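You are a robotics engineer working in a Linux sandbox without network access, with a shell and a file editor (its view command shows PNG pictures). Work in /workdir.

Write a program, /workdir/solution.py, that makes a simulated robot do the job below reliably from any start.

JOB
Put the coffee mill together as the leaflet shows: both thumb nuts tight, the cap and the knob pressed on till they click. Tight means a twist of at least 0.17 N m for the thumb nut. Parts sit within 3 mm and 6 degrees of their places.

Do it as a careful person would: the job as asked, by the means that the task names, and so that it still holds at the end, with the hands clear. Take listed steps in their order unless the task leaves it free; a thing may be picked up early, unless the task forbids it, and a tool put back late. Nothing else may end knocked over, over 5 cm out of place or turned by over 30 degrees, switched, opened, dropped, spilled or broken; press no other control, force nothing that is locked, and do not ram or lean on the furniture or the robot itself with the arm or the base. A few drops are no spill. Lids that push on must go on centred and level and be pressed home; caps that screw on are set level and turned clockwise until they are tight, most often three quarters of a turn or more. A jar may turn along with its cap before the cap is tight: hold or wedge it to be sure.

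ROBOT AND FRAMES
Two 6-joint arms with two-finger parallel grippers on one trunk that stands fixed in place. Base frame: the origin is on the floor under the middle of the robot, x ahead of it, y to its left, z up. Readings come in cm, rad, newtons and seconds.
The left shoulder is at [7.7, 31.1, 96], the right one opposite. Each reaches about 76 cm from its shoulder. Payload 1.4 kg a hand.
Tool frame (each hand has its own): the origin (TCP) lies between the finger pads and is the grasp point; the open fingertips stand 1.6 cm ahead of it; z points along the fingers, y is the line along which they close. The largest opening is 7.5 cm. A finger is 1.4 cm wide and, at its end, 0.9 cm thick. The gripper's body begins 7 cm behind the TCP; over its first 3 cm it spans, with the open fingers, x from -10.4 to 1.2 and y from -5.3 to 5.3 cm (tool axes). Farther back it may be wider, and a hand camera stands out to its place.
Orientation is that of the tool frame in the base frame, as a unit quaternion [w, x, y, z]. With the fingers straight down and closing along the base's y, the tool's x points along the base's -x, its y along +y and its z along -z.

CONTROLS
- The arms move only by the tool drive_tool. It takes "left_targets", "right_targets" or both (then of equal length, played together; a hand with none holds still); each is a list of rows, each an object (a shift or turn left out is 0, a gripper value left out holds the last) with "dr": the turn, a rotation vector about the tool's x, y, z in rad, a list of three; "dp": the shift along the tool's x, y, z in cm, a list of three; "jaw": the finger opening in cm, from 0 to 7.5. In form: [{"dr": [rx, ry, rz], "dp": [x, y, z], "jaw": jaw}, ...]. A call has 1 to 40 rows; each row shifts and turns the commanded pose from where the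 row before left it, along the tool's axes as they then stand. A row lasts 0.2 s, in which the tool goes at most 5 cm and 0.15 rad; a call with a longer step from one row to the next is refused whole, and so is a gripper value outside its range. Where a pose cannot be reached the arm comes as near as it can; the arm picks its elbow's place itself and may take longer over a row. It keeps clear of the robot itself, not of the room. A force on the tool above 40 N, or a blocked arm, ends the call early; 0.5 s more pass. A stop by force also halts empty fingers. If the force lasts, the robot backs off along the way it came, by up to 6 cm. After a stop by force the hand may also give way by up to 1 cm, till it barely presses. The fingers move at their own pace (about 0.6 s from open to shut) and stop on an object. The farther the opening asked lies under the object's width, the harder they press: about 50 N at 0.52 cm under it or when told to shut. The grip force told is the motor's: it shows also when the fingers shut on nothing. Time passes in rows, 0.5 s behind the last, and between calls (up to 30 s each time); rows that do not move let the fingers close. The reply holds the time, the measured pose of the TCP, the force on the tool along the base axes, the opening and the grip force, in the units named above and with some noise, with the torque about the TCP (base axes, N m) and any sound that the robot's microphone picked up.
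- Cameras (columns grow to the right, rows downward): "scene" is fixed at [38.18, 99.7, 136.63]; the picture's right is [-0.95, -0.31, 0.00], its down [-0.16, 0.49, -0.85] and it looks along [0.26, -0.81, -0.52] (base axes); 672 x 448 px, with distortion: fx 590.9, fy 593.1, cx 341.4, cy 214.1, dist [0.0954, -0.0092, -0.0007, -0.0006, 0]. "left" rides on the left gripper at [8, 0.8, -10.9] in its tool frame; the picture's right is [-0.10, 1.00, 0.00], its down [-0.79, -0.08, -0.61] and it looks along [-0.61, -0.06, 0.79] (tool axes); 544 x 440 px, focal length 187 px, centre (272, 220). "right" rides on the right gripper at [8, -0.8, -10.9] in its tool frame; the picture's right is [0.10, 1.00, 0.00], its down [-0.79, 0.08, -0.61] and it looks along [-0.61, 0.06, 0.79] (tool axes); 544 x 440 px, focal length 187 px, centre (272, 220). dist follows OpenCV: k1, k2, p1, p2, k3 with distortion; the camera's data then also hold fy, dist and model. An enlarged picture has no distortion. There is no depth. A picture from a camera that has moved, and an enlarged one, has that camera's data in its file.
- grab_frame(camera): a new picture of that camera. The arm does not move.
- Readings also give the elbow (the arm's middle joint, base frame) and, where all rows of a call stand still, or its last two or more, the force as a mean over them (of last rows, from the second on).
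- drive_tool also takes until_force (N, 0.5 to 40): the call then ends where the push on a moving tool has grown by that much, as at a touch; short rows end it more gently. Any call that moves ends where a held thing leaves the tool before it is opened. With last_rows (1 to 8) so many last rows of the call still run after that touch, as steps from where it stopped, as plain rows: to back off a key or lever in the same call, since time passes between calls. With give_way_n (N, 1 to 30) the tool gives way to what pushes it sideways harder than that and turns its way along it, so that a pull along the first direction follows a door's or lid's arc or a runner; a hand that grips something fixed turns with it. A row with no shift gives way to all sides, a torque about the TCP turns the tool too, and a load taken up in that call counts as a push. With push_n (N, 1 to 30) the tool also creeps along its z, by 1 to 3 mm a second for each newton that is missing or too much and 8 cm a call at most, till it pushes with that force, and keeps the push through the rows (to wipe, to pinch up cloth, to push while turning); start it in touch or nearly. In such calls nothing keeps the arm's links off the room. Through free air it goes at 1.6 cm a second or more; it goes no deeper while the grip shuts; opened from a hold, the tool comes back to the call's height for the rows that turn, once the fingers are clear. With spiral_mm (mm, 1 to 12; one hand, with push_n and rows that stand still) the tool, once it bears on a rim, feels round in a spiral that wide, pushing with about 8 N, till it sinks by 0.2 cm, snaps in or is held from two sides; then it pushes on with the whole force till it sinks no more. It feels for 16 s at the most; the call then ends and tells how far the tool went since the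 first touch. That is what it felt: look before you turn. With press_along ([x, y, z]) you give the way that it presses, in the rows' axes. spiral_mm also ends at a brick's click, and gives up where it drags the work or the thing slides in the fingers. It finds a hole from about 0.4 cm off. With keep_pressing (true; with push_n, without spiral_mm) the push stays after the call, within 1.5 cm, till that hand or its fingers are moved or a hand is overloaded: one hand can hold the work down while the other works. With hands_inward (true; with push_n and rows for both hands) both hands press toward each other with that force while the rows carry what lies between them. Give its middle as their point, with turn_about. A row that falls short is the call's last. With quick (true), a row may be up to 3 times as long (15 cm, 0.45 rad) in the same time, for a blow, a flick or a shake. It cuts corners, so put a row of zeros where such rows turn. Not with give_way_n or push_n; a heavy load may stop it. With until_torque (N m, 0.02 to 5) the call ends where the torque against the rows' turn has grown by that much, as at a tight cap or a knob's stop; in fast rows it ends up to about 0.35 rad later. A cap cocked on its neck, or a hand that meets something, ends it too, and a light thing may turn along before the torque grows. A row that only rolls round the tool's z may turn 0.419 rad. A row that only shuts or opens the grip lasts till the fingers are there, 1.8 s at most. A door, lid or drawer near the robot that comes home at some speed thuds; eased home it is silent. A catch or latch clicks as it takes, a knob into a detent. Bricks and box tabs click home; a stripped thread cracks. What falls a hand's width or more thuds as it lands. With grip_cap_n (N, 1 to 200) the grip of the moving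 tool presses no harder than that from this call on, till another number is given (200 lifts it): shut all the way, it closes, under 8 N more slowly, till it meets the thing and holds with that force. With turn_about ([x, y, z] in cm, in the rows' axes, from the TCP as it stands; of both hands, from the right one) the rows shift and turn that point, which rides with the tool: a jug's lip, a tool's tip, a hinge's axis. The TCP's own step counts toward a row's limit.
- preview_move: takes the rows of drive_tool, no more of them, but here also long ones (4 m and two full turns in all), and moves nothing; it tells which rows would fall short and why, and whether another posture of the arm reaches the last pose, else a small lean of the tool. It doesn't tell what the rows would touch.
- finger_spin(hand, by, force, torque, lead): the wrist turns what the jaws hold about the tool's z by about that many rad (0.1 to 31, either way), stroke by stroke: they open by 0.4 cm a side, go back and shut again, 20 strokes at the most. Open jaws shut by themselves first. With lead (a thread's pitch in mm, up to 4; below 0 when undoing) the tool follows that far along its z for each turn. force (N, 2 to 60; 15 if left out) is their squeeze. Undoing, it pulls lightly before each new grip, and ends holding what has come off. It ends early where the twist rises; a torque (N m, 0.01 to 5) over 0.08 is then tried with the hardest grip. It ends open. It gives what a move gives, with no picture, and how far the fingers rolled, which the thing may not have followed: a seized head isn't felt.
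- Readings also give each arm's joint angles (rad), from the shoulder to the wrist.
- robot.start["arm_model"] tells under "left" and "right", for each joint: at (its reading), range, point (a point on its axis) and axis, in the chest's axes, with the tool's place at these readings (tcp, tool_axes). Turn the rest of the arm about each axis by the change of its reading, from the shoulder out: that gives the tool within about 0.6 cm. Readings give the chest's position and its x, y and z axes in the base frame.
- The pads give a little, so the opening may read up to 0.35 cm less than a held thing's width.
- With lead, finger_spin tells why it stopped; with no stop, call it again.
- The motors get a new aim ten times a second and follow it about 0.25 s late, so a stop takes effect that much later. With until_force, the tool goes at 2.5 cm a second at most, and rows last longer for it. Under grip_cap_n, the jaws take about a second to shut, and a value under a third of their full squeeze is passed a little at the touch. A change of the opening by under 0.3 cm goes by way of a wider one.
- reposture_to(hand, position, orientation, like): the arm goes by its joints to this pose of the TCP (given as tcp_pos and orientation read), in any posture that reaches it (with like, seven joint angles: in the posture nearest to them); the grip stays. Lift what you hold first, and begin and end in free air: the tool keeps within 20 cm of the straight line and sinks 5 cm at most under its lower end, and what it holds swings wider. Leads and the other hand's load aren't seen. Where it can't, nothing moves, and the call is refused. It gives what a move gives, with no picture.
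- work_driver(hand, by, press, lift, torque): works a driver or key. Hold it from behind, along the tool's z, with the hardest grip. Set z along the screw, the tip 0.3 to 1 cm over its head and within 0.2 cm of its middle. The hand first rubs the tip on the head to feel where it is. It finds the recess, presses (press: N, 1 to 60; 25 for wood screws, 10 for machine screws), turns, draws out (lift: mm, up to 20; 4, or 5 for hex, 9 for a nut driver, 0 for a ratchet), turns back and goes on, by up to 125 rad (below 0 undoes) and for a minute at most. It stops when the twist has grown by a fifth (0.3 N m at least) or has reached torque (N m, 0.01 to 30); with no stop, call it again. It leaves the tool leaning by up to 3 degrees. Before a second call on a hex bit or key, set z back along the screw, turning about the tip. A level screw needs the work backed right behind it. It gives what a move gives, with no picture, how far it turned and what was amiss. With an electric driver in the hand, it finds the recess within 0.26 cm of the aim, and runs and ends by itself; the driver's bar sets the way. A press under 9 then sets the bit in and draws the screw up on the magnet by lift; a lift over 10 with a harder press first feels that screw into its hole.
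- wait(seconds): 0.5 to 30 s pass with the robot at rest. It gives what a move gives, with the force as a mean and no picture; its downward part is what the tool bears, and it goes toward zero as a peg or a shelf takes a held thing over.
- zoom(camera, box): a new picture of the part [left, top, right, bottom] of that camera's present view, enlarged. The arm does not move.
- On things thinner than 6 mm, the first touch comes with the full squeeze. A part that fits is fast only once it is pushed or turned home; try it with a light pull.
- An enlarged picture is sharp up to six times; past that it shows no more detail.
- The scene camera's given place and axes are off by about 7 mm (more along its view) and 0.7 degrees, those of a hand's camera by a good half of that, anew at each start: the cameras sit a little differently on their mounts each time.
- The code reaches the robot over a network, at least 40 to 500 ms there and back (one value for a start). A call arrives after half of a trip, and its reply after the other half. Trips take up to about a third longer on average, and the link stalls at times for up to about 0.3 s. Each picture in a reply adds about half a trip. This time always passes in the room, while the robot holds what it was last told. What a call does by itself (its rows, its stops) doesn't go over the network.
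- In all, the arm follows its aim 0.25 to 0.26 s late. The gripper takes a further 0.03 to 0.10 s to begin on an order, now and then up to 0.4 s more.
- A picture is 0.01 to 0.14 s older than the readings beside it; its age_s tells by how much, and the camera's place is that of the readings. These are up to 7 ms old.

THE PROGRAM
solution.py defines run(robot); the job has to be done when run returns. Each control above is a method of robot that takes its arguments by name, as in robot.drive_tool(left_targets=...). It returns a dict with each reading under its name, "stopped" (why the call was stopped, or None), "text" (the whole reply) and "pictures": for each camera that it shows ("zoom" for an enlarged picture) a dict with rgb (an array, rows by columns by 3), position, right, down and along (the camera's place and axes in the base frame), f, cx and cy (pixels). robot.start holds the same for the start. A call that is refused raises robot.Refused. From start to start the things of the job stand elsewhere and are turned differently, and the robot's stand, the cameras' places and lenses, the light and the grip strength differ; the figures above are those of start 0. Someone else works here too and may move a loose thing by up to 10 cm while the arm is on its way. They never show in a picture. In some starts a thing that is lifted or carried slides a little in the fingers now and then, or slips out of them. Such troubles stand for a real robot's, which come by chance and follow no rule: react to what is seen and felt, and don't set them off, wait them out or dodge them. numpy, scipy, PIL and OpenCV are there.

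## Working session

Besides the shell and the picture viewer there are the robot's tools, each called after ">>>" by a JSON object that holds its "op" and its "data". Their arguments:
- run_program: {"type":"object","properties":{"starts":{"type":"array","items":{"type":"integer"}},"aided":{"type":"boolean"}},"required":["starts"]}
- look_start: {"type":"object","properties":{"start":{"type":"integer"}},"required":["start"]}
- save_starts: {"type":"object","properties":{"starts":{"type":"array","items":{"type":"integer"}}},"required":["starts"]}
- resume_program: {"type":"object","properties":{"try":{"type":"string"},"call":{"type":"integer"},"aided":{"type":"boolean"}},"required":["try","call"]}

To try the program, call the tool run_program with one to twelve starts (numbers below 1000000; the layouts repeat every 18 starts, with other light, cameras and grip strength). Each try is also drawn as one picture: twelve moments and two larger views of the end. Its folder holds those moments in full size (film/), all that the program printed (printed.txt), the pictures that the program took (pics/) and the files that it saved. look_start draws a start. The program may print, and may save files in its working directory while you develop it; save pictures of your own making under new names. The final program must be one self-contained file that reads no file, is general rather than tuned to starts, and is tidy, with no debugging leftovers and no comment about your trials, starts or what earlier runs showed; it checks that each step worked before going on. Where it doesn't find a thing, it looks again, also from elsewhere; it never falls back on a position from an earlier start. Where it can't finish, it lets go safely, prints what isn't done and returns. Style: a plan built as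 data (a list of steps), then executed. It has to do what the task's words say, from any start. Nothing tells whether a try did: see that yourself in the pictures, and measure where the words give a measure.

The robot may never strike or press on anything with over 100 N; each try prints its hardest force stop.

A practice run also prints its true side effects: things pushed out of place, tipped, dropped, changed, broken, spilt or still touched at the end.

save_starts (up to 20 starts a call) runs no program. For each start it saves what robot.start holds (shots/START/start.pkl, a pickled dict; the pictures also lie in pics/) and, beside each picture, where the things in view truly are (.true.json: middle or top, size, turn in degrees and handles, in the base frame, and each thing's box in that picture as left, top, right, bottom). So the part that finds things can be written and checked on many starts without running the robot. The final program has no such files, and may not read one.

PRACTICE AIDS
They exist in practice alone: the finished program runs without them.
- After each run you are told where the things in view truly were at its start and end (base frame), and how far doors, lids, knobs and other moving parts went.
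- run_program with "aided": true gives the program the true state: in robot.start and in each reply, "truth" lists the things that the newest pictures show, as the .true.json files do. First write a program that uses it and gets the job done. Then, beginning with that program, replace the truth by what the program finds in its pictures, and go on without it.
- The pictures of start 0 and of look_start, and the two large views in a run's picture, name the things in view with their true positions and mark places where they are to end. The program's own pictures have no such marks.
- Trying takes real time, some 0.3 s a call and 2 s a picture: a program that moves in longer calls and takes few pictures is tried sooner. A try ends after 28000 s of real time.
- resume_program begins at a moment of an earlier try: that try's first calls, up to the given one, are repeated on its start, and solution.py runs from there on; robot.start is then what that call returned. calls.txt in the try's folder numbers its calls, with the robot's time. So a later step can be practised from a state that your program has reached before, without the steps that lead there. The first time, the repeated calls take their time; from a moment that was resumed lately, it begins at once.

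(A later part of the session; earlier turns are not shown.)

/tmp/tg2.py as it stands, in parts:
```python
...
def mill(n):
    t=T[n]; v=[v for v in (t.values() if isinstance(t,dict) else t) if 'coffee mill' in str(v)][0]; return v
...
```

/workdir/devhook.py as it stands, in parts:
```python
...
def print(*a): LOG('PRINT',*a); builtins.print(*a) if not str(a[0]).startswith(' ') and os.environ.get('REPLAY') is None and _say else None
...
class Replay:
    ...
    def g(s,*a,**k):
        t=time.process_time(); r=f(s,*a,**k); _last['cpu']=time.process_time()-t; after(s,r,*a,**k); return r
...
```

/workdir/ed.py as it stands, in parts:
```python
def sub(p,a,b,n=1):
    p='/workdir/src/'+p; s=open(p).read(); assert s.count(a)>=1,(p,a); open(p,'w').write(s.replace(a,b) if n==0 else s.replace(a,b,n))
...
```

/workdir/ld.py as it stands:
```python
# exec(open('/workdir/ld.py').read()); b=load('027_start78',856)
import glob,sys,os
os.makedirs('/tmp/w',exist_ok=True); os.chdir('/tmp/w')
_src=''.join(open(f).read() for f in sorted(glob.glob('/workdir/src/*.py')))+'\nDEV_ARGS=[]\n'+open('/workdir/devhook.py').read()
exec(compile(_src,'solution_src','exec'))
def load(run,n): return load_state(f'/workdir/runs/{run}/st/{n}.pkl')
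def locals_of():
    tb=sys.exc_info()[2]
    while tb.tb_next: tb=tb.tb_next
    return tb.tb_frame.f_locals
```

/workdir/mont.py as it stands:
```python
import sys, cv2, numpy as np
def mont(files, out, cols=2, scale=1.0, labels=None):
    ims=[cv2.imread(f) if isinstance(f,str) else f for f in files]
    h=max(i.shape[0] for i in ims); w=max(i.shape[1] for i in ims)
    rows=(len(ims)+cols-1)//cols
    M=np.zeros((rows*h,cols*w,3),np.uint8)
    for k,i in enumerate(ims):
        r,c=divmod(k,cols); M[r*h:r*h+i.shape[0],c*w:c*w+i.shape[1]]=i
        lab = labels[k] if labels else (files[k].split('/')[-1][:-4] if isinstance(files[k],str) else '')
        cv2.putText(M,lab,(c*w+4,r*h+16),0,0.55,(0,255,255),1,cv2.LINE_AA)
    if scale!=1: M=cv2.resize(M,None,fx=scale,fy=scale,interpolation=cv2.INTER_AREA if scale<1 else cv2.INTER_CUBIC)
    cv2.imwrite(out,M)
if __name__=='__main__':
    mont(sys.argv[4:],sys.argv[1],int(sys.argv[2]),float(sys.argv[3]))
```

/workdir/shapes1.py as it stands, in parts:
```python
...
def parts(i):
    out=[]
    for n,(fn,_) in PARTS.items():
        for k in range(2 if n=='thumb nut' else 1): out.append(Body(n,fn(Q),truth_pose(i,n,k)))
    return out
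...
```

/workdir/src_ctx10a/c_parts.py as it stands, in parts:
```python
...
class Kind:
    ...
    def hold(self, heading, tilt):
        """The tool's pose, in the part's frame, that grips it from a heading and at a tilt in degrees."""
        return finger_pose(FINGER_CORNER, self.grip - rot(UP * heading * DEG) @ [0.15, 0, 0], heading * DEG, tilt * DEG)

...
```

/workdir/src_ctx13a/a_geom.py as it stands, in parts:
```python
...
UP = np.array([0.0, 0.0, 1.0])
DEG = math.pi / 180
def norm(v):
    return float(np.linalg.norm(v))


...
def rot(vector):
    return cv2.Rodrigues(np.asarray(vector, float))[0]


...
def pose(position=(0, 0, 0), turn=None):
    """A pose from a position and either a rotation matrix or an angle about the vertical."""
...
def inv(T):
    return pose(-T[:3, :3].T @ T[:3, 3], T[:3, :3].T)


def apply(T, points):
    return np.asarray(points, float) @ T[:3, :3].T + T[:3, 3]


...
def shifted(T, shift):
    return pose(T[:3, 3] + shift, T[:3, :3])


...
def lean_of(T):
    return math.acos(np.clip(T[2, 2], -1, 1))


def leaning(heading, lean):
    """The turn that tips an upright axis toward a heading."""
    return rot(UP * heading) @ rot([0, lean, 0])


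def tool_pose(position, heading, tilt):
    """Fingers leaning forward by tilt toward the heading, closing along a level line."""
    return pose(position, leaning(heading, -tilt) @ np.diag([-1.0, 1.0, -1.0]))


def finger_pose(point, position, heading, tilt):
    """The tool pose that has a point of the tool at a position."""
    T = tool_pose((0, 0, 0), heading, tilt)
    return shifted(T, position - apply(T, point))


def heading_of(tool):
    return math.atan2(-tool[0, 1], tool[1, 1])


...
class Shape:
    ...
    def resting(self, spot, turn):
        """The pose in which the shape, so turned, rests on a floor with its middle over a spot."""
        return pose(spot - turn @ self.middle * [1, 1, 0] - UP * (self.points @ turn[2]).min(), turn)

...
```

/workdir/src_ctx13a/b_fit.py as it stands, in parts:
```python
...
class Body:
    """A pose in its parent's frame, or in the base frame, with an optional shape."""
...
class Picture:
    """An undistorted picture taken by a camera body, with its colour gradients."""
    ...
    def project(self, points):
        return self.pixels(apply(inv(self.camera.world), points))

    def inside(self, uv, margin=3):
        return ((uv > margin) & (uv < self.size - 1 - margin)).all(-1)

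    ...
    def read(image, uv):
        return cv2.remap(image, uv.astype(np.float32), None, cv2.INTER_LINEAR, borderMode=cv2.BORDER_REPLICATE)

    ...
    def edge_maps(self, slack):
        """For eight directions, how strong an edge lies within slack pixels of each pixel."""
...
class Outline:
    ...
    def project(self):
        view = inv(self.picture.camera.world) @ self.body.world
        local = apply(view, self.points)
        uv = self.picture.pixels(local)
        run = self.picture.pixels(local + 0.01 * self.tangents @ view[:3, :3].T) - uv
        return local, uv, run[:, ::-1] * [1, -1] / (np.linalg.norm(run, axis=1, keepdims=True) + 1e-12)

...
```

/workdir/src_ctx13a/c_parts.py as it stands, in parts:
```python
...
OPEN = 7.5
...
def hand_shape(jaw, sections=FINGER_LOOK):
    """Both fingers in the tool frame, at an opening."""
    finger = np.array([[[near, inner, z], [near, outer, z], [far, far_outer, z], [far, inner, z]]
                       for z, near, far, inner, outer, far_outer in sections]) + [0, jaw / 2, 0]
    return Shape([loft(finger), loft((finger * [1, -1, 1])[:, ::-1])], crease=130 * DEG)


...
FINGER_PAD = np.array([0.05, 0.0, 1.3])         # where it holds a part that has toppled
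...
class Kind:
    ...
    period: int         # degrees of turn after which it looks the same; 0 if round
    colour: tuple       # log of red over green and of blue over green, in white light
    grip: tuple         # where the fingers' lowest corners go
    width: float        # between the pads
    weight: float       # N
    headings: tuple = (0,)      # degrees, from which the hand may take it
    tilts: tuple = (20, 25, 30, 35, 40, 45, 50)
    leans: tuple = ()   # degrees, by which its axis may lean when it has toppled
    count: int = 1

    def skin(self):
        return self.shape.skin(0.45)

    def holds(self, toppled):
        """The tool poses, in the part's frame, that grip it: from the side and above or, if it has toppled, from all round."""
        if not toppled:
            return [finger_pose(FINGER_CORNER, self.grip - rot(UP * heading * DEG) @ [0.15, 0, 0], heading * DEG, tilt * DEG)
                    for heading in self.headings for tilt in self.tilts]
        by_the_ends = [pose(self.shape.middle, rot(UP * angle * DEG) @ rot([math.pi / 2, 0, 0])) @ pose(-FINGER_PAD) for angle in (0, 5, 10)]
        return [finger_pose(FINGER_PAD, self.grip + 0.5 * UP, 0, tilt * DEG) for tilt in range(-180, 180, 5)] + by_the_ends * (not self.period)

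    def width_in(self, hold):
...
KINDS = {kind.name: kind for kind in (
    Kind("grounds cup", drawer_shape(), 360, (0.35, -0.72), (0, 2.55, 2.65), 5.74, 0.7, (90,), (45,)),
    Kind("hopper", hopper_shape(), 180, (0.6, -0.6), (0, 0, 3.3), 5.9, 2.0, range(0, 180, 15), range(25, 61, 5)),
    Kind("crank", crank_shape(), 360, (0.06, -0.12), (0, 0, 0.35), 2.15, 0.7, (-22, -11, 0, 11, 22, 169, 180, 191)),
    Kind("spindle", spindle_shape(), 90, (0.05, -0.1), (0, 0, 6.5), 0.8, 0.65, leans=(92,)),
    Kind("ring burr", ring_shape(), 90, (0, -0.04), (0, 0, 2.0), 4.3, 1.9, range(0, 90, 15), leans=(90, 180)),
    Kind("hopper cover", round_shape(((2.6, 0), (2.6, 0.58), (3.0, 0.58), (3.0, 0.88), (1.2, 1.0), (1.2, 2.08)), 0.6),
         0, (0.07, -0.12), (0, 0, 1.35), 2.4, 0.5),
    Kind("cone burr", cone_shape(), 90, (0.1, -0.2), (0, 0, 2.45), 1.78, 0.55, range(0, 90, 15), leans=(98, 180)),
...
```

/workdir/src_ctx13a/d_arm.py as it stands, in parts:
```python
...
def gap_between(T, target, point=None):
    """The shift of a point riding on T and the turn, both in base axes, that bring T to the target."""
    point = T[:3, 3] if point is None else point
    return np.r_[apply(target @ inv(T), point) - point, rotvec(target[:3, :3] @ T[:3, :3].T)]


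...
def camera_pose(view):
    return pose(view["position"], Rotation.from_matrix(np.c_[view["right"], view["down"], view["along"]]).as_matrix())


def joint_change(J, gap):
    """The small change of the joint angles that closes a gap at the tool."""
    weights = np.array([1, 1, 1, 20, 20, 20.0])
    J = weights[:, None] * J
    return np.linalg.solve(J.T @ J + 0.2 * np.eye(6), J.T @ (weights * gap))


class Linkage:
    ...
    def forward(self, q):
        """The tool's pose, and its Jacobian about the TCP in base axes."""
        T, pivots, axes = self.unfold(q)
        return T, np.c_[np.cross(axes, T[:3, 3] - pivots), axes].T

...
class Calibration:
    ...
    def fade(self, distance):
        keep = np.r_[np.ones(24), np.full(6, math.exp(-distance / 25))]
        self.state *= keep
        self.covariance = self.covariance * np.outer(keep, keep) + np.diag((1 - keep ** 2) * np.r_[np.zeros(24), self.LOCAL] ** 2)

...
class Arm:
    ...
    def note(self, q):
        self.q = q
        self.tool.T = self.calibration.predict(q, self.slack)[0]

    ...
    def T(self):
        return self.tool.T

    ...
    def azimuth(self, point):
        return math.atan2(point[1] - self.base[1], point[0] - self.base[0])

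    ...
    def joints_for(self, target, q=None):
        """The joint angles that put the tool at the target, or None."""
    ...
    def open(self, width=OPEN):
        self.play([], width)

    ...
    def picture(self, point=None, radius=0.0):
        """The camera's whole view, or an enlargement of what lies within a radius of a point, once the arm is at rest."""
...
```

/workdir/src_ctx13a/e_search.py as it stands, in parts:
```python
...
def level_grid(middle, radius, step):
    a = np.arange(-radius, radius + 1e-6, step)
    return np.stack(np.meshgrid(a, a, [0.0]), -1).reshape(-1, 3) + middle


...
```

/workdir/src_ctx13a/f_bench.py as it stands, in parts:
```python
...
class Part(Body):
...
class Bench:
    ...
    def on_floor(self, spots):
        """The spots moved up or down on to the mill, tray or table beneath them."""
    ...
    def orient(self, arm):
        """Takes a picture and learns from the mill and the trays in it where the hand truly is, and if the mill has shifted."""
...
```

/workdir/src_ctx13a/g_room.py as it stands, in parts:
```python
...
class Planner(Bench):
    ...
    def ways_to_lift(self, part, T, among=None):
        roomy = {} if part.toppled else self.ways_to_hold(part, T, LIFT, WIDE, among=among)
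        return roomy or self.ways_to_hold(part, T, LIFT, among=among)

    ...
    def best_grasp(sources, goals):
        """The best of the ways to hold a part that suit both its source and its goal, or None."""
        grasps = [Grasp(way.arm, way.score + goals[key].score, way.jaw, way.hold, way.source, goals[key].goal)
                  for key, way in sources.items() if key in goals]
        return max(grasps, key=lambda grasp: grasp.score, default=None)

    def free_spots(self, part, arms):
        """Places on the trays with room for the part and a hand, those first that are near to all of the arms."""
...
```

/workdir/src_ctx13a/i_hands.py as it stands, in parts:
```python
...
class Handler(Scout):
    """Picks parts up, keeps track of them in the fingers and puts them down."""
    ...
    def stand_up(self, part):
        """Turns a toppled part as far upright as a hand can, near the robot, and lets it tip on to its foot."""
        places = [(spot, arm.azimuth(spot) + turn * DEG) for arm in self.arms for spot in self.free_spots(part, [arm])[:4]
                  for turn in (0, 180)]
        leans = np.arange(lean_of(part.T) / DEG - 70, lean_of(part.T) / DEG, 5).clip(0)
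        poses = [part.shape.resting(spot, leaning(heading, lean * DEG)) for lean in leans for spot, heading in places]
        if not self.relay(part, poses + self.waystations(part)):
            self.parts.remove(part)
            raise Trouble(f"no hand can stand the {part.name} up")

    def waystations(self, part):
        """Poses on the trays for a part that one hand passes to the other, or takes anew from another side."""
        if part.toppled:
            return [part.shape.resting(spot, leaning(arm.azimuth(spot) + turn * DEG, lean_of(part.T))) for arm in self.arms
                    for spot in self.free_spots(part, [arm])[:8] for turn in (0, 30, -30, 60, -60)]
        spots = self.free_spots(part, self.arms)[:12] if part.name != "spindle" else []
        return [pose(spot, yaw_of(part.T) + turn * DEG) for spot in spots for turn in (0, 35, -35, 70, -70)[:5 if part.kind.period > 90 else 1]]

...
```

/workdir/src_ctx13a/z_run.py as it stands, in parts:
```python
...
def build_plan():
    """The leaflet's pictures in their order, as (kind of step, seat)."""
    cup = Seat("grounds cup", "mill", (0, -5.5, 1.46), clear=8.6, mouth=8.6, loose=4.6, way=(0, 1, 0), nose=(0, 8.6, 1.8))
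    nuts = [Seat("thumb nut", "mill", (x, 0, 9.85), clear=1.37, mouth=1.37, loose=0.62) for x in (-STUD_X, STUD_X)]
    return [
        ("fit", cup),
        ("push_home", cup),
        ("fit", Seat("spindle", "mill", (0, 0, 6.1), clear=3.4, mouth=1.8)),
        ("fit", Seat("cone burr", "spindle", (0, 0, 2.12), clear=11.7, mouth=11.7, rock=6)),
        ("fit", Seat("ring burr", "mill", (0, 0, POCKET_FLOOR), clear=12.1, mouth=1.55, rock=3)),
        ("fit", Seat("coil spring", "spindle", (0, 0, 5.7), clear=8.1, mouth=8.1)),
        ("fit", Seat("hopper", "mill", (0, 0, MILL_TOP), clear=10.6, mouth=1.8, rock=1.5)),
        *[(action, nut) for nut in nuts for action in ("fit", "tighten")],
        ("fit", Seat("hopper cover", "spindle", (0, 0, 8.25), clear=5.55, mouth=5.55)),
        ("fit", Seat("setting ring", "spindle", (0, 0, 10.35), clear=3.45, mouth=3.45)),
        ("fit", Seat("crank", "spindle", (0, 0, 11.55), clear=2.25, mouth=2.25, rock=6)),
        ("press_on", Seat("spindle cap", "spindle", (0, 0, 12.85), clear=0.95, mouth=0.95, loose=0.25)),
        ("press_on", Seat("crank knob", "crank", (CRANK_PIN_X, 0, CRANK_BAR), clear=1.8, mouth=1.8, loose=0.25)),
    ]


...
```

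```bash
cd /workdir && export OMP_NUM_THREADS=1 && sed -n 153,219p src/a_geom.py; cat ed.py; cat runs/032_start114/pics/294_zoom.json; cat > off.py <<'E'
# offline helper: put the arms where they were for a saved picture
exec(open('/workdir/ld.py').read())
import json
def view_of(run,name):
    d=json.load(open(f'/workdir/runs/{run}/pics/{name}.json')); d['rgb']=cv2.imread(f'/workdir/runs/{run}/pics/{name}.png')[:,:,::-1].copy(); return d
def put(b,arm,run,name):
    v=view_of(run,name); T=camera_pose(v)@inv(arm.mount); q=arm.joints_for(T)
    for _ in range(30):
        F,J=arm.linkage.forward(q); q=q+joint_change(J,gap_between(F,T))
    arm.aim=q; arm.note(q); arm.jaw=OPEN; arm.fingers.shape=hand_shape(OPEN); arm.calibration.fade(40)
    arm.picture=lambda *a,**k:Picture(v,arm.camera)
    b.orient(arm)
E
```

```text
class Shape:
    """Solids, plus closed lines drawn on them, that can tell which edges a camera sees."""

    def __init__(self, solids, lines=(), crease=40 * DEG):
        starts = np.cumsum([0] + [len(points) for points, _ in solids] + [len(line) for line in lines])
        self.points = np.vstack([points for points, _ in solids] + list(lines))
        self.faces = np.vstack([faces + start for (_, faces), start in zip(solids, starts)])
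        a, b, c = self.points[self.faces].transpose(1, 0, 2)
        normals = np.cross(b - a, c - a)
        self.areas = np.linalg.norm(normals, axis=1) + 1e-12
        self.normals = normals / self.areas[:, None]
        self.levels = (self.normals * a).sum(1)
        edges = np.sort(self.faces[:, [0, 1, 1, 2, 2, 0]].reshape(-1, 2), axis=1)
        order = np.lexsort(edges.T)
        self.edges = edges[order[::2]]
        self.sides = order.reshape(-1, 2) // 3
        self.sharp = (self.normals[self.sides[:, 0]] * self.normals[self.sides[:, 1]]).sum(1) < math.cos(crease)
        loops = [start + np.arange(len(line)) for line, start in zip(lines, starts[len(solids):])]
        self.lines = np.vstack([np.zeros((0, 2), int)] + [np.c_[loop, np.roll(loop, 1)] for loop in loops])
        self.low, self.high = self.points.min(0), self.points.max(0)
        self.middle = (self.low + self.high) / 2
        self.reach = float(np.linalg.norm(self.points - self.middle, axis=1).max())
        self.bounds = [bounds(points) for points, _ in solids]

    def distance(self, points):
        """How far each point lies outside the boxes and upright cylinders round the solids."""
        nearest = np.full(len(points), np.inf)
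        for middle, half, is_round in self.bounds:
            gaps = np.abs(points - middle) - half
            if is_round:
                gaps[:, :2] = np.c_[np.hypot(*(points - middle)[:, :2].T) - half[0], np.full(len(points), -9.0)]
            nearest = np.minimum(nearest, np.linalg.norm(np.maximum(gaps, 0), axis=1) + np.minimum(gaps.max(1), 0))
        return nearest

    def resting(self, spot, turn):
        """The pose in which the shape, so turned, rests on a floor with its middle over a spot."""
        return pose(spot - turn @ self.middle * [1, 1, 0] - UP * (self.points @ turn[2]).min(), turn)

    def skin(self, spacing):
        """Points on the surface, about a spacing apart."""
        rng = np.random.default_rng(0)
        count = int(2 * self.areas.sum() / spacing ** 2)
        faces = self.faces[rng.choice(len(self.faces), count, p=self.areas / self.areas.sum())]
        points = np.vstack([self.points, (self.points[faces] * rng.dirichlet(np.ones(3), count)[..., None]).sum(1)])
        return points[np.unique(np.round(points / spacing), axis=0, return_index=True)[1]]

    def edges_from(self, eye):
        front = (self.normals @ eye > self.levels)[self.sides]
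        return np.vstack([self.edges[(front[:, 0] != front[:, 1]) | (self.sharp & front[:, 0])], self.lines])

    def hides(self, eye, points, slack=0.08):
        """Which of the points lie behind this shape, seen from the eye."""
        rays = points - eye
        lengths = np.linalg.norm(rays, axis=1)
        rays = rays / lengths[:, None]
        along = rays @ (self.middle - eye)
        near = np.flatnonzero(norm(self.middle - eye) ** 2 - along ** 2 < self.reach ** 2)
        hidden = np.zeros(len(points), bool)
        front = self.normals @ eye > self.levels
        if len(near) and front.any():
            a, b, c = (self.points[self.faces[front]] - eye).transpose(1, 0, 2)
            d = rays[near]
            ray, face = np.nonzero((d @ np.cross(a, b).T <= 0) & (d @ np.cross(b, c).T <= 0) & (d @ np.cross(c, a).T <= 0))
            normals = self.normals[front][face]
            depth = (normals * a[face]).sum(1) / np.minimum((normals * d[ray]).sum(1), -1e-9)
            hidden[near[ray[(depth > 0) & (depth < lengths[near[ray]] - slack)]]] = True
        return hidden
def sub(p,a,b,n=1):
    p='/workdir/src/'+p; s=open(p).read(); assert s.count(a)>=1,(p,a); open(p,'w').write(s.replace(a,b) if n==0 else s.replace(a,b,n))
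def cut(p,a,b,new):
    p='/workdir/src/'+p; s=open(p).read(); i=s.index(a); j=s.index(b,i) if b else len(s); open(p,'w').write(s[:i]+new+s[j:])
{"position": [19.86, 24.92, 105.37], "right": [0.4507, 0.8919, 0.0376], "down": [0.384, -0.2318, 0.8938], "along": [0.8059, -0.3883, -0.4469], "f": 473.7, "cx": 262.0, "cy": 422.8, "age_s": 0.099}
```

```bash
cd /workdir && export OMP_NUM_THREADS=1 && cat > /tmp/t114.py <<'E'
exec(open('/workdir/off.py').read())
def strays(self,kind,picture,middle,radius):
    edges=(picture.edge_maps(1).max(0)>150).astype(np.float32)
    known=np.zeros(edges.shape,np.uint8)
    for body in self.screens:
        for face in picture.project(apply(body.world,body.shape.points))[body.shape.faces].astype(np.int32):
            cv2.fillConvexPoly(known,face,1)
    size=kind.shape.reach*picture.f/norm(middle-picture.camera.place)
    edges[cv2.dilate(known,np.ones((9,9)))>0]=0
    standing_out=cv2.GaussianBlur(edges,(0,0),0.6*size)-1.5*cv2.GaussianBlur(edges,(0,0),1.5*size)
    spots=self.on_floor(level_grid(middle,radius,0.5))
    spots=spots[np.min([np.linalg.norm((spots-arm.base)[:,:2],axis=1) for arm in self.arms],axis=0)<62]
    uv=picture.project(spots+0.6*kind.shape.reach*UP)
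    scores=picture.read(standing_out,uv[None])[0]*picture.inside(uv,size)
    out=[]
    for _ in range(4):
        k=np.argmax(scores); out.append((spots[k].round(1).tolist(),round(float(scores[k]),3))); scores[np.linalg.norm(uv-uv[k],axis=1)<2*size]=-1
    cv2.imwrite('/workdir/v/e_%s.png'%NAME,np.hstack([picture.rgb[::-1,::-1,::-1],np.dstack([255*edges,np.clip(standing_out*2000,0,255),0*edges])[::-1,::-1].astype(np.uint8)]))
    return out
for run,n,kind,items in (('032_start114',234,'ring burr',(('left',293,294,(-10,8)),('right',298,299,(-10,-8)),('left',277,278,None),('left',312,313,(10,12)))),('032_start122',869,'hopper cover',(('right',934,935,None),('right',954,955,(-10,-8)),('right',968,969,(10,-12)))),('032_start117',550,'thumb nut',())):
  for side,a,z,off in items:
    b=load(run,n); arm=getattr(b,side); put(b,arm,run,f'{a}_{side}')
    pic=Picture(view_of(run,f'{z}_zoom'),Body('camera',None,arm.camera.world)); NAME=z
    middle=b.mill.place+(*off,0) if off else b.trays[side=='right'].place
    t=time.process_time(); print(z,strays(b,KINDS[kind],pic,middle,17),time.process_time()-t)
E
python /tmp/t114.py && python mont.py v/a.png 2 0.8 v/e_294.png v/e_299.png v/e_313.png v/e_935.png v/e_955.png v/e_969.png
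```

```text
294 [([34.1, 11.0, 74.0], 0.064), ([49.6, 23.0, 74.5], 0.061), ([34.6, 2.0, 74.0], 0.056), ([42.1, 22.5, 74.0], 0.054)] 0.17518423699999985
299 [([45.6, -11.0, 74.5], 0.094), ([63.1, -9.0, 74.5], 0.088), ([39.6, -12.5, 74.0], 0.08), ([34.6, -4.0, 74.0], 0.072)] 0.18928805100000012
278 [([49.3, 24.0, 74.5], 0.093), ([50.8, 48.5, 74.5], 0.086), ([44.3, 23.5, 74.5], 0.059), ([56.3, 24.0, 74.5], 0.057)] 0.1736156809999998
313 [([55.1, 23.0, 74.0], 0.059), ([61.6, 23.5, 74.5], 0.036), ([56.1, 15.5, 74.0], 0.03), ([64.1, 11.5, 74.0], 0.012)] 0.1284679630000003
935 [([43.2, -30.2, 74.5], 0.116), ([47.2, -31.7, 74.5], 0.103), ([52.7, -33.2, 74.5], 0.097), ([65.2, -11.7, 74.5], 0.079)] 0.16900321300000032
955 [([56.4, -4.0, 74.0], 0.183), ([44.4, -6.5, 74.0], 0.107), ([41.9, -12.5, 74.0], 0.104), ([58.4, 6.0, 83.4], 0.092)] 0.17196020800000023
969 [([55.4, -3.6, 74.0], 0.135), ([63.4, -11.1, 74.5], 0.1), ([51.4, -7.1, 74.5], 0.057), ([57.9, -9.6, 74.5], 0.034)] 0.17266499899999976
```

View /workdir/v/a.png

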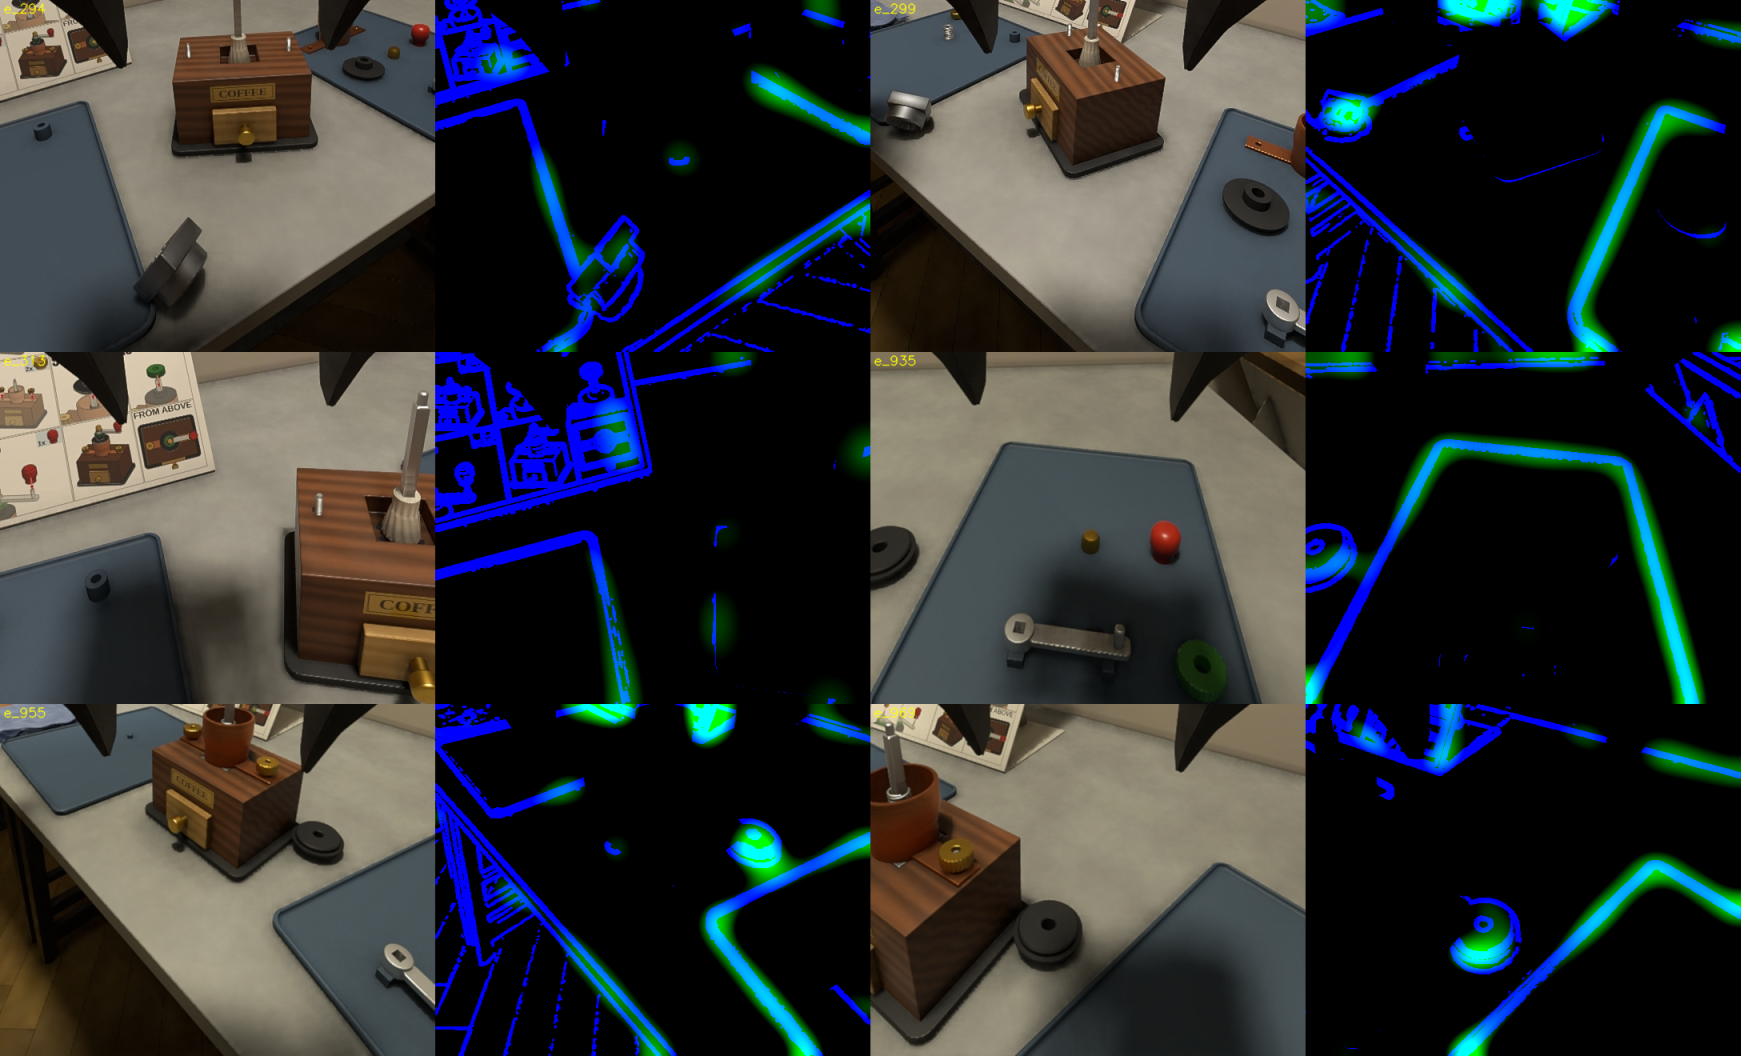

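```bash
cd /workdir && export OMP_NUM_THREADS=1 && python - <<'E'
s=open('/tmp/t114.py').read()
s=s.replace("""    edges[cv2.dilate(known,np.ones((9,9)))>0]=0
    standing_out=cv2.GaussianBlur(edges,(0,0),0.6*size)-1.5*cv2.GaussianBlur(edges,(0,0),1.5*size)
""","""    layers=(picture.edge_maps(1)>150)&(cv2.dilate(known,np.ones((9,9)))==0)
    edges[cv2.dilate(known,np.ones((9,9)))>0]=0
    standing_out=np.sort([cv2.blur(layer.astype(np.float32),(int(2*size),)*2) for layer in layers],axis=0)[:4].mean(0)*4
""").replace("picture.inside(uv,size)","picture.inside(uv,size/2)")
open('/tmp/t114.py','w').write(s)
E
python /tmp/t114.py && python mont.py v/a.png 2 0.6 v/e_294.png v/e_299.png v/e_313.png v/e_935.png v/e_955.png v/e_969.png
```

```text
294 [([39.6, 21.5, 74.0], 0.287), ([33.1, 2.0, 74.0], 0.115), ([39.6, 17.0, 74.0], 0.085), ([30.1, 7.0, 74.0], 0.077)] 0.13139033600000005
299 [([62.1, 10.5, 83.4], 0.396), ([37.6, 15.0, 74.0], 0.287), ([54.1, 14.0, 83.4], 0.239), ([32.1, 9.5, 74.0], 0.161)] 0.1047600500000001
278 [([41.3, 22.0, 74.0], 0.37), ([51.8, 52.0, 74.0], 0.13), ([67.8, 26.0, 74.5], 0.071), ([64.3, 49.0, 74.5], 0.065)] 0.10347252299999998
313 [([64.6, 24.0, 74.5], 0.075), ([63.6, 12.0, 74.0], 0.005), ([50.6, 11.5, 74.0], 0.003), ([59.1, 4.0, 83.4], 0.001)] 0.1007758889999999
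935 [([57.7, -4.7, 74.0], 0.223), ([62.7, -36.2, 74.5], 0.027), ([51.7, -6.2, 74.0], 0.013), ([66.2, -15.7, 74.5], 0.006)] 0.09852855100000002
955 [([55.4, -5.0, 74.0], 0.242), ([32.4, 11.5, 74.0], 0.221), ([58.9, 8.5, 83.4], 0.156), ([45.9, -6.5, 74.5], 0.1)] 0.10125971200000006
969 [([58.4, -3.6, 74.0], 0.308), ([53.9, -5.1, 74.0], 0.072), ([58.9, 11.4, 83.4], 0.058), ([57.9, 4.4, 83.4], 0.024)] 0.09931345899999977
```

View /workdir/v/a.png

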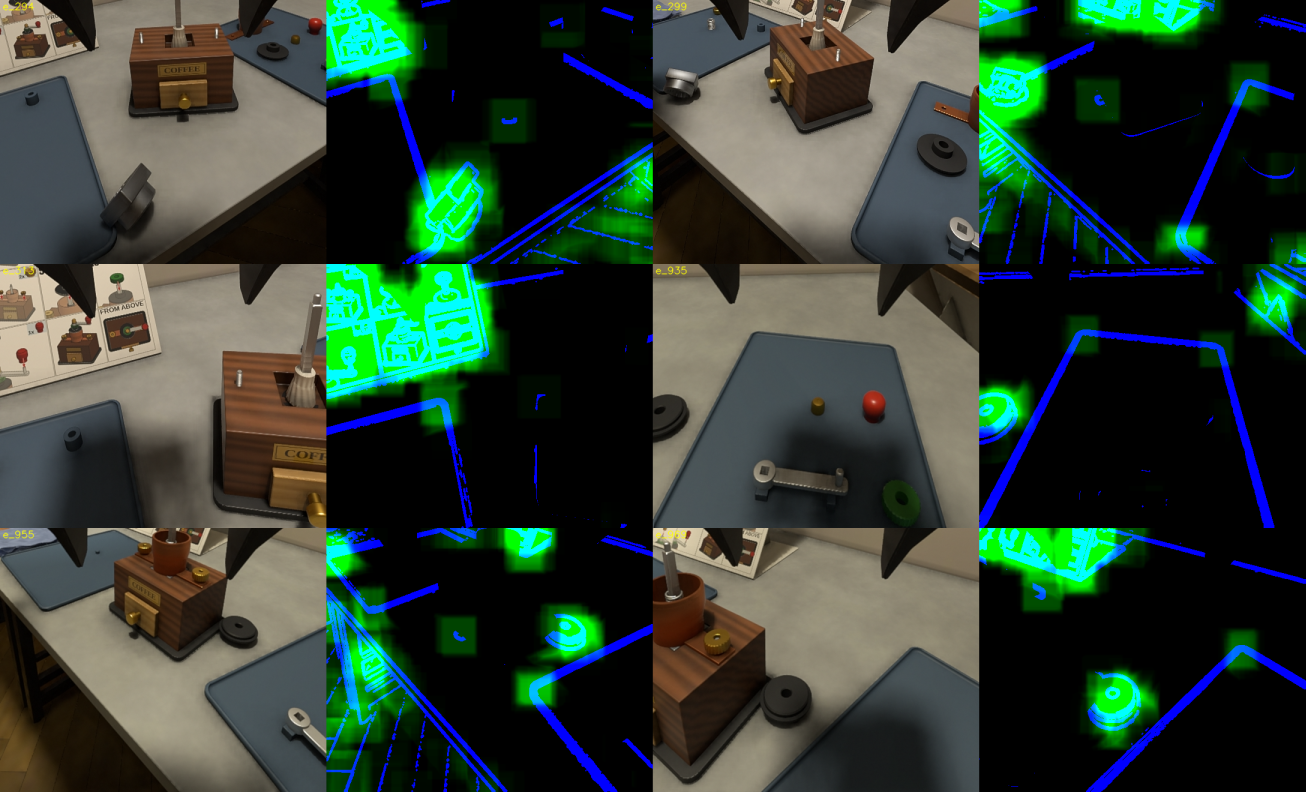

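```bash
cd /workdir && export OMP_NUM_THREADS=1 && python - <<'E'
exec(open('/workdir/ed.py').read())
# geometry
sub('a_geom.py','''def tool_pose(position, heading, tilt):''','''def releaning(T, heading, lean):
    """The turn of a pose whose axis is tipped anew, toward a heading, and not rolled meanwhile."""
    return leaning(heading, lean) @ leaning(math.atan2(T[1, 2], T[0, 2]), lean_of(T)).T @ T[:3, :3]


def tool_pose(position, heading, tilt):''')
# kinds
sub('c_parts.py','''        by_the_ends = [pose(self.shape.middle, rot(UP * angle * DEG) @ rot([math.pi / 2, 0, 0])) @ pose(-FINGER_PAD) for angle in (0, 5, 10)]
        return [finger_pose(FINGER_PAD, self.grip + 0.5 * UP, 0, tilt * DEG) for tilt in range(-180, 180, 5)] + by_the_ends * (not self.period)
''','''        by_the_ends = [pose(self.shape.middle, rot(UP * angle * DEG) @ rot([flip * DEG, 0, 0])) @ pose(-FINGER_PAD)
                       for angle in (0, 5, 10) for flip in (90, -90)]
        return [finger_pose(FINGER_PAD, self.grip * np.array([1, 1, 0]) + self.waist * UP, heading * DEG, tilt * DEG)
                for heading in self.headings for tilt in range(-180, 180, 5)] + by_the_ends * (not self.period)
''')
E
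grep -n "width_in" src/*.py; grep -n "stand_up\|toppled" src/*.py | cut -c1-170
```

```text
src/c_parts.py:129:    def width_in(self, hold):
src/g_room.py:113:            jaw = min(kind.width_in(hold) + spare, OPEN)
src/i_hands.py:36:        arm, part.T, part.width = grasp.arm, grasp.source, part.kind.width_in(grasp.hold)
src/c_parts.py:96:FINGER_PAD = np.array([0.05, 0.0, 1.3])         # where it holds a part that has toppled
src/c_parts.py:112:    leans: tuple = ()   # degrees, by which its axis may lean when it has toppled
src/c_parts.py:119:    def holds(self, toppled):
src/c_parts.py:120:        """The tool poses, in the part's frame, that grip it: from the side and above or, if it has toppled, from all round."""
src/c_parts.py:121:        if not toppled:
src/f_bench.py:14:        self.toppled = lean_of(T) > 30 * DEG
src/f_bench.py:135:        turn = [2, 2, 10] if part.toppled else [0.1, 2 if part.name == "crank" else 0.1, 10 if part.kind.period else 0.01]
src/f_bench.py:136:        axes = np.kron(np.eye(2), part.T[:3, :3] if part.toppled else np.eye(3))
src/f_bench.py:169:                    scores[part] = score - 0.08 * part.toppled
src/f_bench.py:187:        if part.name in ("spindle", "cone burr") and not part.toppled:
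src/g_room.py:110:        for arm, (number, hold) in itertools.product(self.arms, enumerate(kind.holds(part.toppled))):
src/g_room.py:122:        roomy = {} if part.toppled else self.ways_to_hold(part, T, LIFT, WIDE, among=among)
src/i_hands.py:100:        """Sets the held part down and looks at it; one that had toppled may end up any way round, and is searched for anew."""
src/i_hands.py:109:        if not part.toppled:
src/i_hands.py:112:        if part.toppled or self.examine(arm, part, 0.5) < 0.5:
src/i_hands.py:121:        stance = part.world[:3, :3] if part.toppled else np.eye(3)
src/i_hands.py:141:    def stand_up(self, part):
src/i_hands.py:142:        """Turns a toppled part as far upright as a hand can, near the robot, and lets it tip on to its foot."""
src/i_hands.py:153:        if part.toppled:
src/i_hands.py:163:            if part.toppled and kind.name != "spindle":
src/i_hands.py:164:                self.stand_up(part)
```

```bash
cd /workdir && export OMP_NUM_THREADS=1 && python - <<'E'
exec(open('/workdir/ed.py').read())
sub('c_parts.py','''        return [finger_pose(FINGER_PAD, self.grip * np.array([1, 1, 0]) + self.waist * UP, heading * DEG, tilt * DEG)
                for heading in self.headings for tilt in range(-180, 180, 5)] + by_the_ends * (not self.period)

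    def width_in(self, hold):
        return self.shape.high[2] if abs(hold[2, 1]) > 0.5 else self.width
''','''        point = self.brim[0] * UP if self.brim else self.grip + 0.5 * UP
        return [finger_pose(FINGER_PAD, point, heading * DEG, tilt * DEG)
                for heading in self.headings for tilt in range(-180, 180, 5)] + by_the_ends * (not self.period)

    def width_in(self, hold, toppled):
        if abs(hold[2, 1]) > 0.5:
            return self.shape.high[2]
        return self.brim[1] if toppled and self.brim else self.width
''')
sub('c_parts.py','''    count: int = 1
''','''    brim: tuple = ()    # height and width of the brim by which a flat part is turned over
    count: int = 1
''')
sub('c_parts.py','''0, (0.07, -0.12), (0, 0, 1.35), 2.4, 0.5),''','''0, (0.07, -0.12), (0, 0, 1.35), 2.4, 0.5, leans=(180,), brim=(0.7, 6.0)),''')
sub('g_room.py','kind.width_in(hold)','kind.width_in(hold, part.toppled)')
sub('i_hands.py','part.kind.width_in(grasp.hold)','part.kind.width_in(grasp.hold, part.toppled)')
sub('i_hands.py','''        leans = np.arange(lean_of(part.T) / DEG - 70, lean_of(part.T) / DEG, 5).clip(0)
        poses = [part.shape.resting(spot, leaning(heading, lean * DEG)) for lean in leans for spot, heading in places]
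''','''        leans = np.unique((lean_of(part.T) / DEG - np.arange(5, 111 if part.kind.brim else 71, 5)).clip(0))
        poses = [part.shape.resting(spot, releaning(part.T, heading, lean * DEG)) for lean in leans for spot, heading in places]
''')
sub('i_hands.py','''            return [part.shape.resting(spot, leaning(arm.azimuth(spot) + turn * DEG, lean_of(part.T))) for arm in self.arms
                    for spot in self.free_spots(part, [arm])[:8] for turn in (0, 30, -30, 60, -60)]''','''            return [part.shape.resting(spot, releaning(part.T, arm.azimuth(spot) + turn * DEG, lean_of(part.T)))
                    for arm in self.arms for spot in self.free_spots(part, [arm])[:8] for turn in (0, 30, -30, 60, -60)]''')
E
cat > /tmp/tsu.py <<'E'
exec(open('/workdir/ld.py').read())
def show(g): return f'{g.arm.side} score {g.score:.1f} tilt src {180-lean_of(g.source@g.hold)/DEG:.0f} (head {heading_of(g.source@g.hold)/DEG:.0f}, z {(g.source@g.hold)[:3,2].round(2)}) goal (head {heading_of(g.goal@g.hold)/DEG:.0f}, z {(g.goal@g.hold)[:3,2].round(2)}) lean {lean_of(g.source)/DEG:.0f}->{lean_of(g.goal)/DEG:.0f} at {g.goal[:3,3].round()}'
Handler.pick=lambda s,p,g:builtins.print('   PICK',show(g))
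Handler.put_down=lambda *a:None
def test(run,n,kind,spot,turn):
    b=load(run,n); k=KINDS[kind]; b.parts=[p for p in b.parts if p.seat or p.kind is not k]
    p=Part(k,k.shape.resting(b.on_floor(spot)[0],turn)); b.parts.append(p); t=time.process_time()
    builtins.print(kind,spot,len(b.ways_to_lift(p,p.T)))
    try: b.stand_up(p)
    except Trouble as e: builtins.print('   ',e)
    builtins.print('   cpu %.0f'%(time.process_time()-t))
if __name__=='__main__':
    test('032_start117',554,'thumb nut',(58.8,47.5,0),leaning(-76*DEG,90*DEG))
    test('032_start122',869,'hopper cover',(57.9,-2.6,0),leaning(0,180*DEG))
    test('032_start122',869,'hopper cover',(52,-12,0),leaning(0,180*DEG))
    test('032_start122',869,'hopper cover',(44,30,0),leaning(0,180*DEG))
    test('032_start114',234,'ring burr',(40,20.5,0),leaning(-120*DEG,120*DEG)@rot(UP*.5))
E
python /tmp/tsu.py
```

```text
thumb nut (58.8, 47.5, 0) 3
   PICK left score -1.5 tilt src 30 (head 14, z [ 0.49  0.12 -0.87]) goal (head -59, z [-0.01 -0.31 -0.95]) lean 90->80 at [41. -9. 76.]
   cpu 5
hopper cover (57.9, -2.6, 0) 4
   PICK right score -7.0 tilt src 50 (head 75, z [ 0.2   0.74 -0.64]) goal (head 17, z [ 0.17  0.05 -0.98]) lean 180->140 at [ 56. -15.  77.]
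   cpu 18
hopper cover (52, -12, 0) 18
   PICK right score -19.1 tilt src 10 (head 90, z [ 0.   -0.17 -0.98]) goal (head 17, z [ 0.83  0.25 -0.5 ]) lean 180->110 at [ 55. -15.  78.]
   cpu 20
hopper cover (44, 30, 0) 20
   PICK left score -13.3 tilt src 30 (head 75, z [-0.13 -0.48 -0.87]) goal (head -3, z [ 0.87 -0.04 -0.5 ]) lean 180->90 at [43. 28. 78.]
   cpu 17
ring burr (40, 20.5, 0) 26
   PICK left score -1.3 tilt src 50 (head 61, z [ 0.36  0.67 -0.64]) goal (head 58, z [-0.2  -0.28 -0.94]) lean 120->50 at [42. 29. 77.]
   cpu 3
```

```bash
cd /workdir && export OMP_NUM_THREADS=1 && cat > /tmp/t2.py <<'E'
exec(open('/tmp/tsu.py').read().split("if __name__")[0])
b=load('032_start122',869); k=KINDS['hopper cover']
for spot in ((57.9,-2.6,0),(52,-12,0),(44,30,0),(43,-9,0)):
    p=Part(k,k.shape.resting(b.on_floor(spot)[0],leaning(0,math.pi))); b.parts.append(p)
    src=b.ways_to_lift(p,p.T); builtins.print(spot,[(a.side[0],n*5-180,round(g.score,1)) for (a,n),g in src.items()])
    for rise in (0,1,2):
      for lean in (70,80):
        best=None
        for arm in b.arms:
          for s in b.free_spots(p,[arm])[:2]:
            for turn in (0,180,70,-70,110,-110):
                T=shifted(k.shape.resting(s,leaning(arm.azimuth(s)+turn*DEG,lean*DEG)),rise*UP)
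                g=b.best_grasp(src,b.ways_to_lift(p,T,src))
                if g and (not best or g.score>best.score): best=g
        builtins.print('  ',rise,lean,best and show(best))
    b.parts.remove(p)
E
python /tmp/t2.py
```

```text
(57.9, -2.6, 0) [('r', -145, np.float64(-8.3)), ('r', -140, np.float64(-5.1)), ('r', -135, np.float64(-4.2)), ('r', -130, np.float64(-3.8))]
   0 70 None
   0 80 None
   1 70 None
   1 80 None
   2 70 None
   2 80 None
(52, -12, 0) [('l', -140, np.float64(-7.0)), ('l', -135, np.float64(-6.0)), ('l', -130, np.float64(-4.9)), ('l', -125, np.float64(-5.2)), ('r', -180, np.float64(-9.4)), ('r', -175, np.float64(-8.1)), ('r', -170, np.float64(-7.3)), ('r', -165, np.float64(-6.7)), ('r', -160, np.float64(-6.1)), ('r', -155, np.float64(-5.6)), ('r', -150, np.float64(-5.1)), ('r', -145, np.float64(-4.6)), ('r', -140, np.float64(-4.1)), ('r', -135, np.float64(-3.7)), ('r', -130, np.float64(-3.2)), ('r', -125, np.float64(-3.6)), ('r', 170, np.float64(-9.0)), ('r', 175, np.float64(-9.1))]
   0 70 None
   0 80 None
   1 70 None
   1 80 None
   2 70 None
   2 80 None
(44, 30, 0) [('l', -180, np.float64(-8.6)), ('l', -175, np.float64(-7.9)), ('l', -170, np.float64(-7.3)), ('l', -165, np.float64(-6.7)), ('l', -160, np.float64(-6.1)), ('l', -155, np.float64(-5.6)), ('l', -150, np.float64(-5.1)), ('l', -145, np.float64(-4.6)), ('l', -140, np.float64(-4.1)), ('l', -135, np.float64(-3.6)), ('l', -130, np.float64(-3.3)), ('l', -125, np.float64(-3.6)), ('l', 150, np.float64(-7.5)), ('l', 155, np.float64(-7.5)), ('l', 160, np.float64(-7.7)), ('l', 165, np.float64(-7.9)), ('l', 170, np.float64(-8.2)), ('l', 175, np.float64(-8.4)), ('r', -130, np.float64(-4.8)), ('r', -125, np.float64(-3.9))]
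   0 70 None
   0 80 None
   1 70 None
   1 80 None
   2 70 None
   2 80 left score -17.8 tilt src 30 (head 75, z [-0.13 -0.48 -0.87]) goal (head 4, z [ 0.94  0.07 -0.34]) lean 180->80 at [44. 33. 79.]
(43, -9, 0) [('l', -160, np.float64(-7.1)), ('l', -155, np.float64(-6.3)), ('l', -150, np.float64(-5.7)), ('l', -145, np.float64(-5.2)), ('l', -140, np.float64(-4.7)), ('l', -135, np.float64(-4.3)), ('l', -130, np.float64(-3.8)), ('r', -180, np.float64(-9.1)), ('r', -175, np.float64(-8.4)), ('r', -170, np.float64(-7.8)), ('r', -165, np.float64(-7.3)), ('r', -160, np.float64(-6.8)), ('r', -155, np.float64(-6.3)), ('r', -150, np.float64(-5.8)), ('r', -145, np.float64(-5.3)), ('r', -140, np.float64(-4.9)), ('r', -135, np.float64(-4.4)), ('r', -130, np.float64(-4.0)), ('r', 155, np.float64(-8.3)), ('r', 160, np.float64(-8.1)), ('r', 165, np.float64(-8.4)), ('r', 170, np.float64(-8.6)), ('r', 175, np.float64(-9.1))]
   0 70 None
   0 80 None
   1 70 None
   1 80 None
   2 70 None
   2 80 None
```

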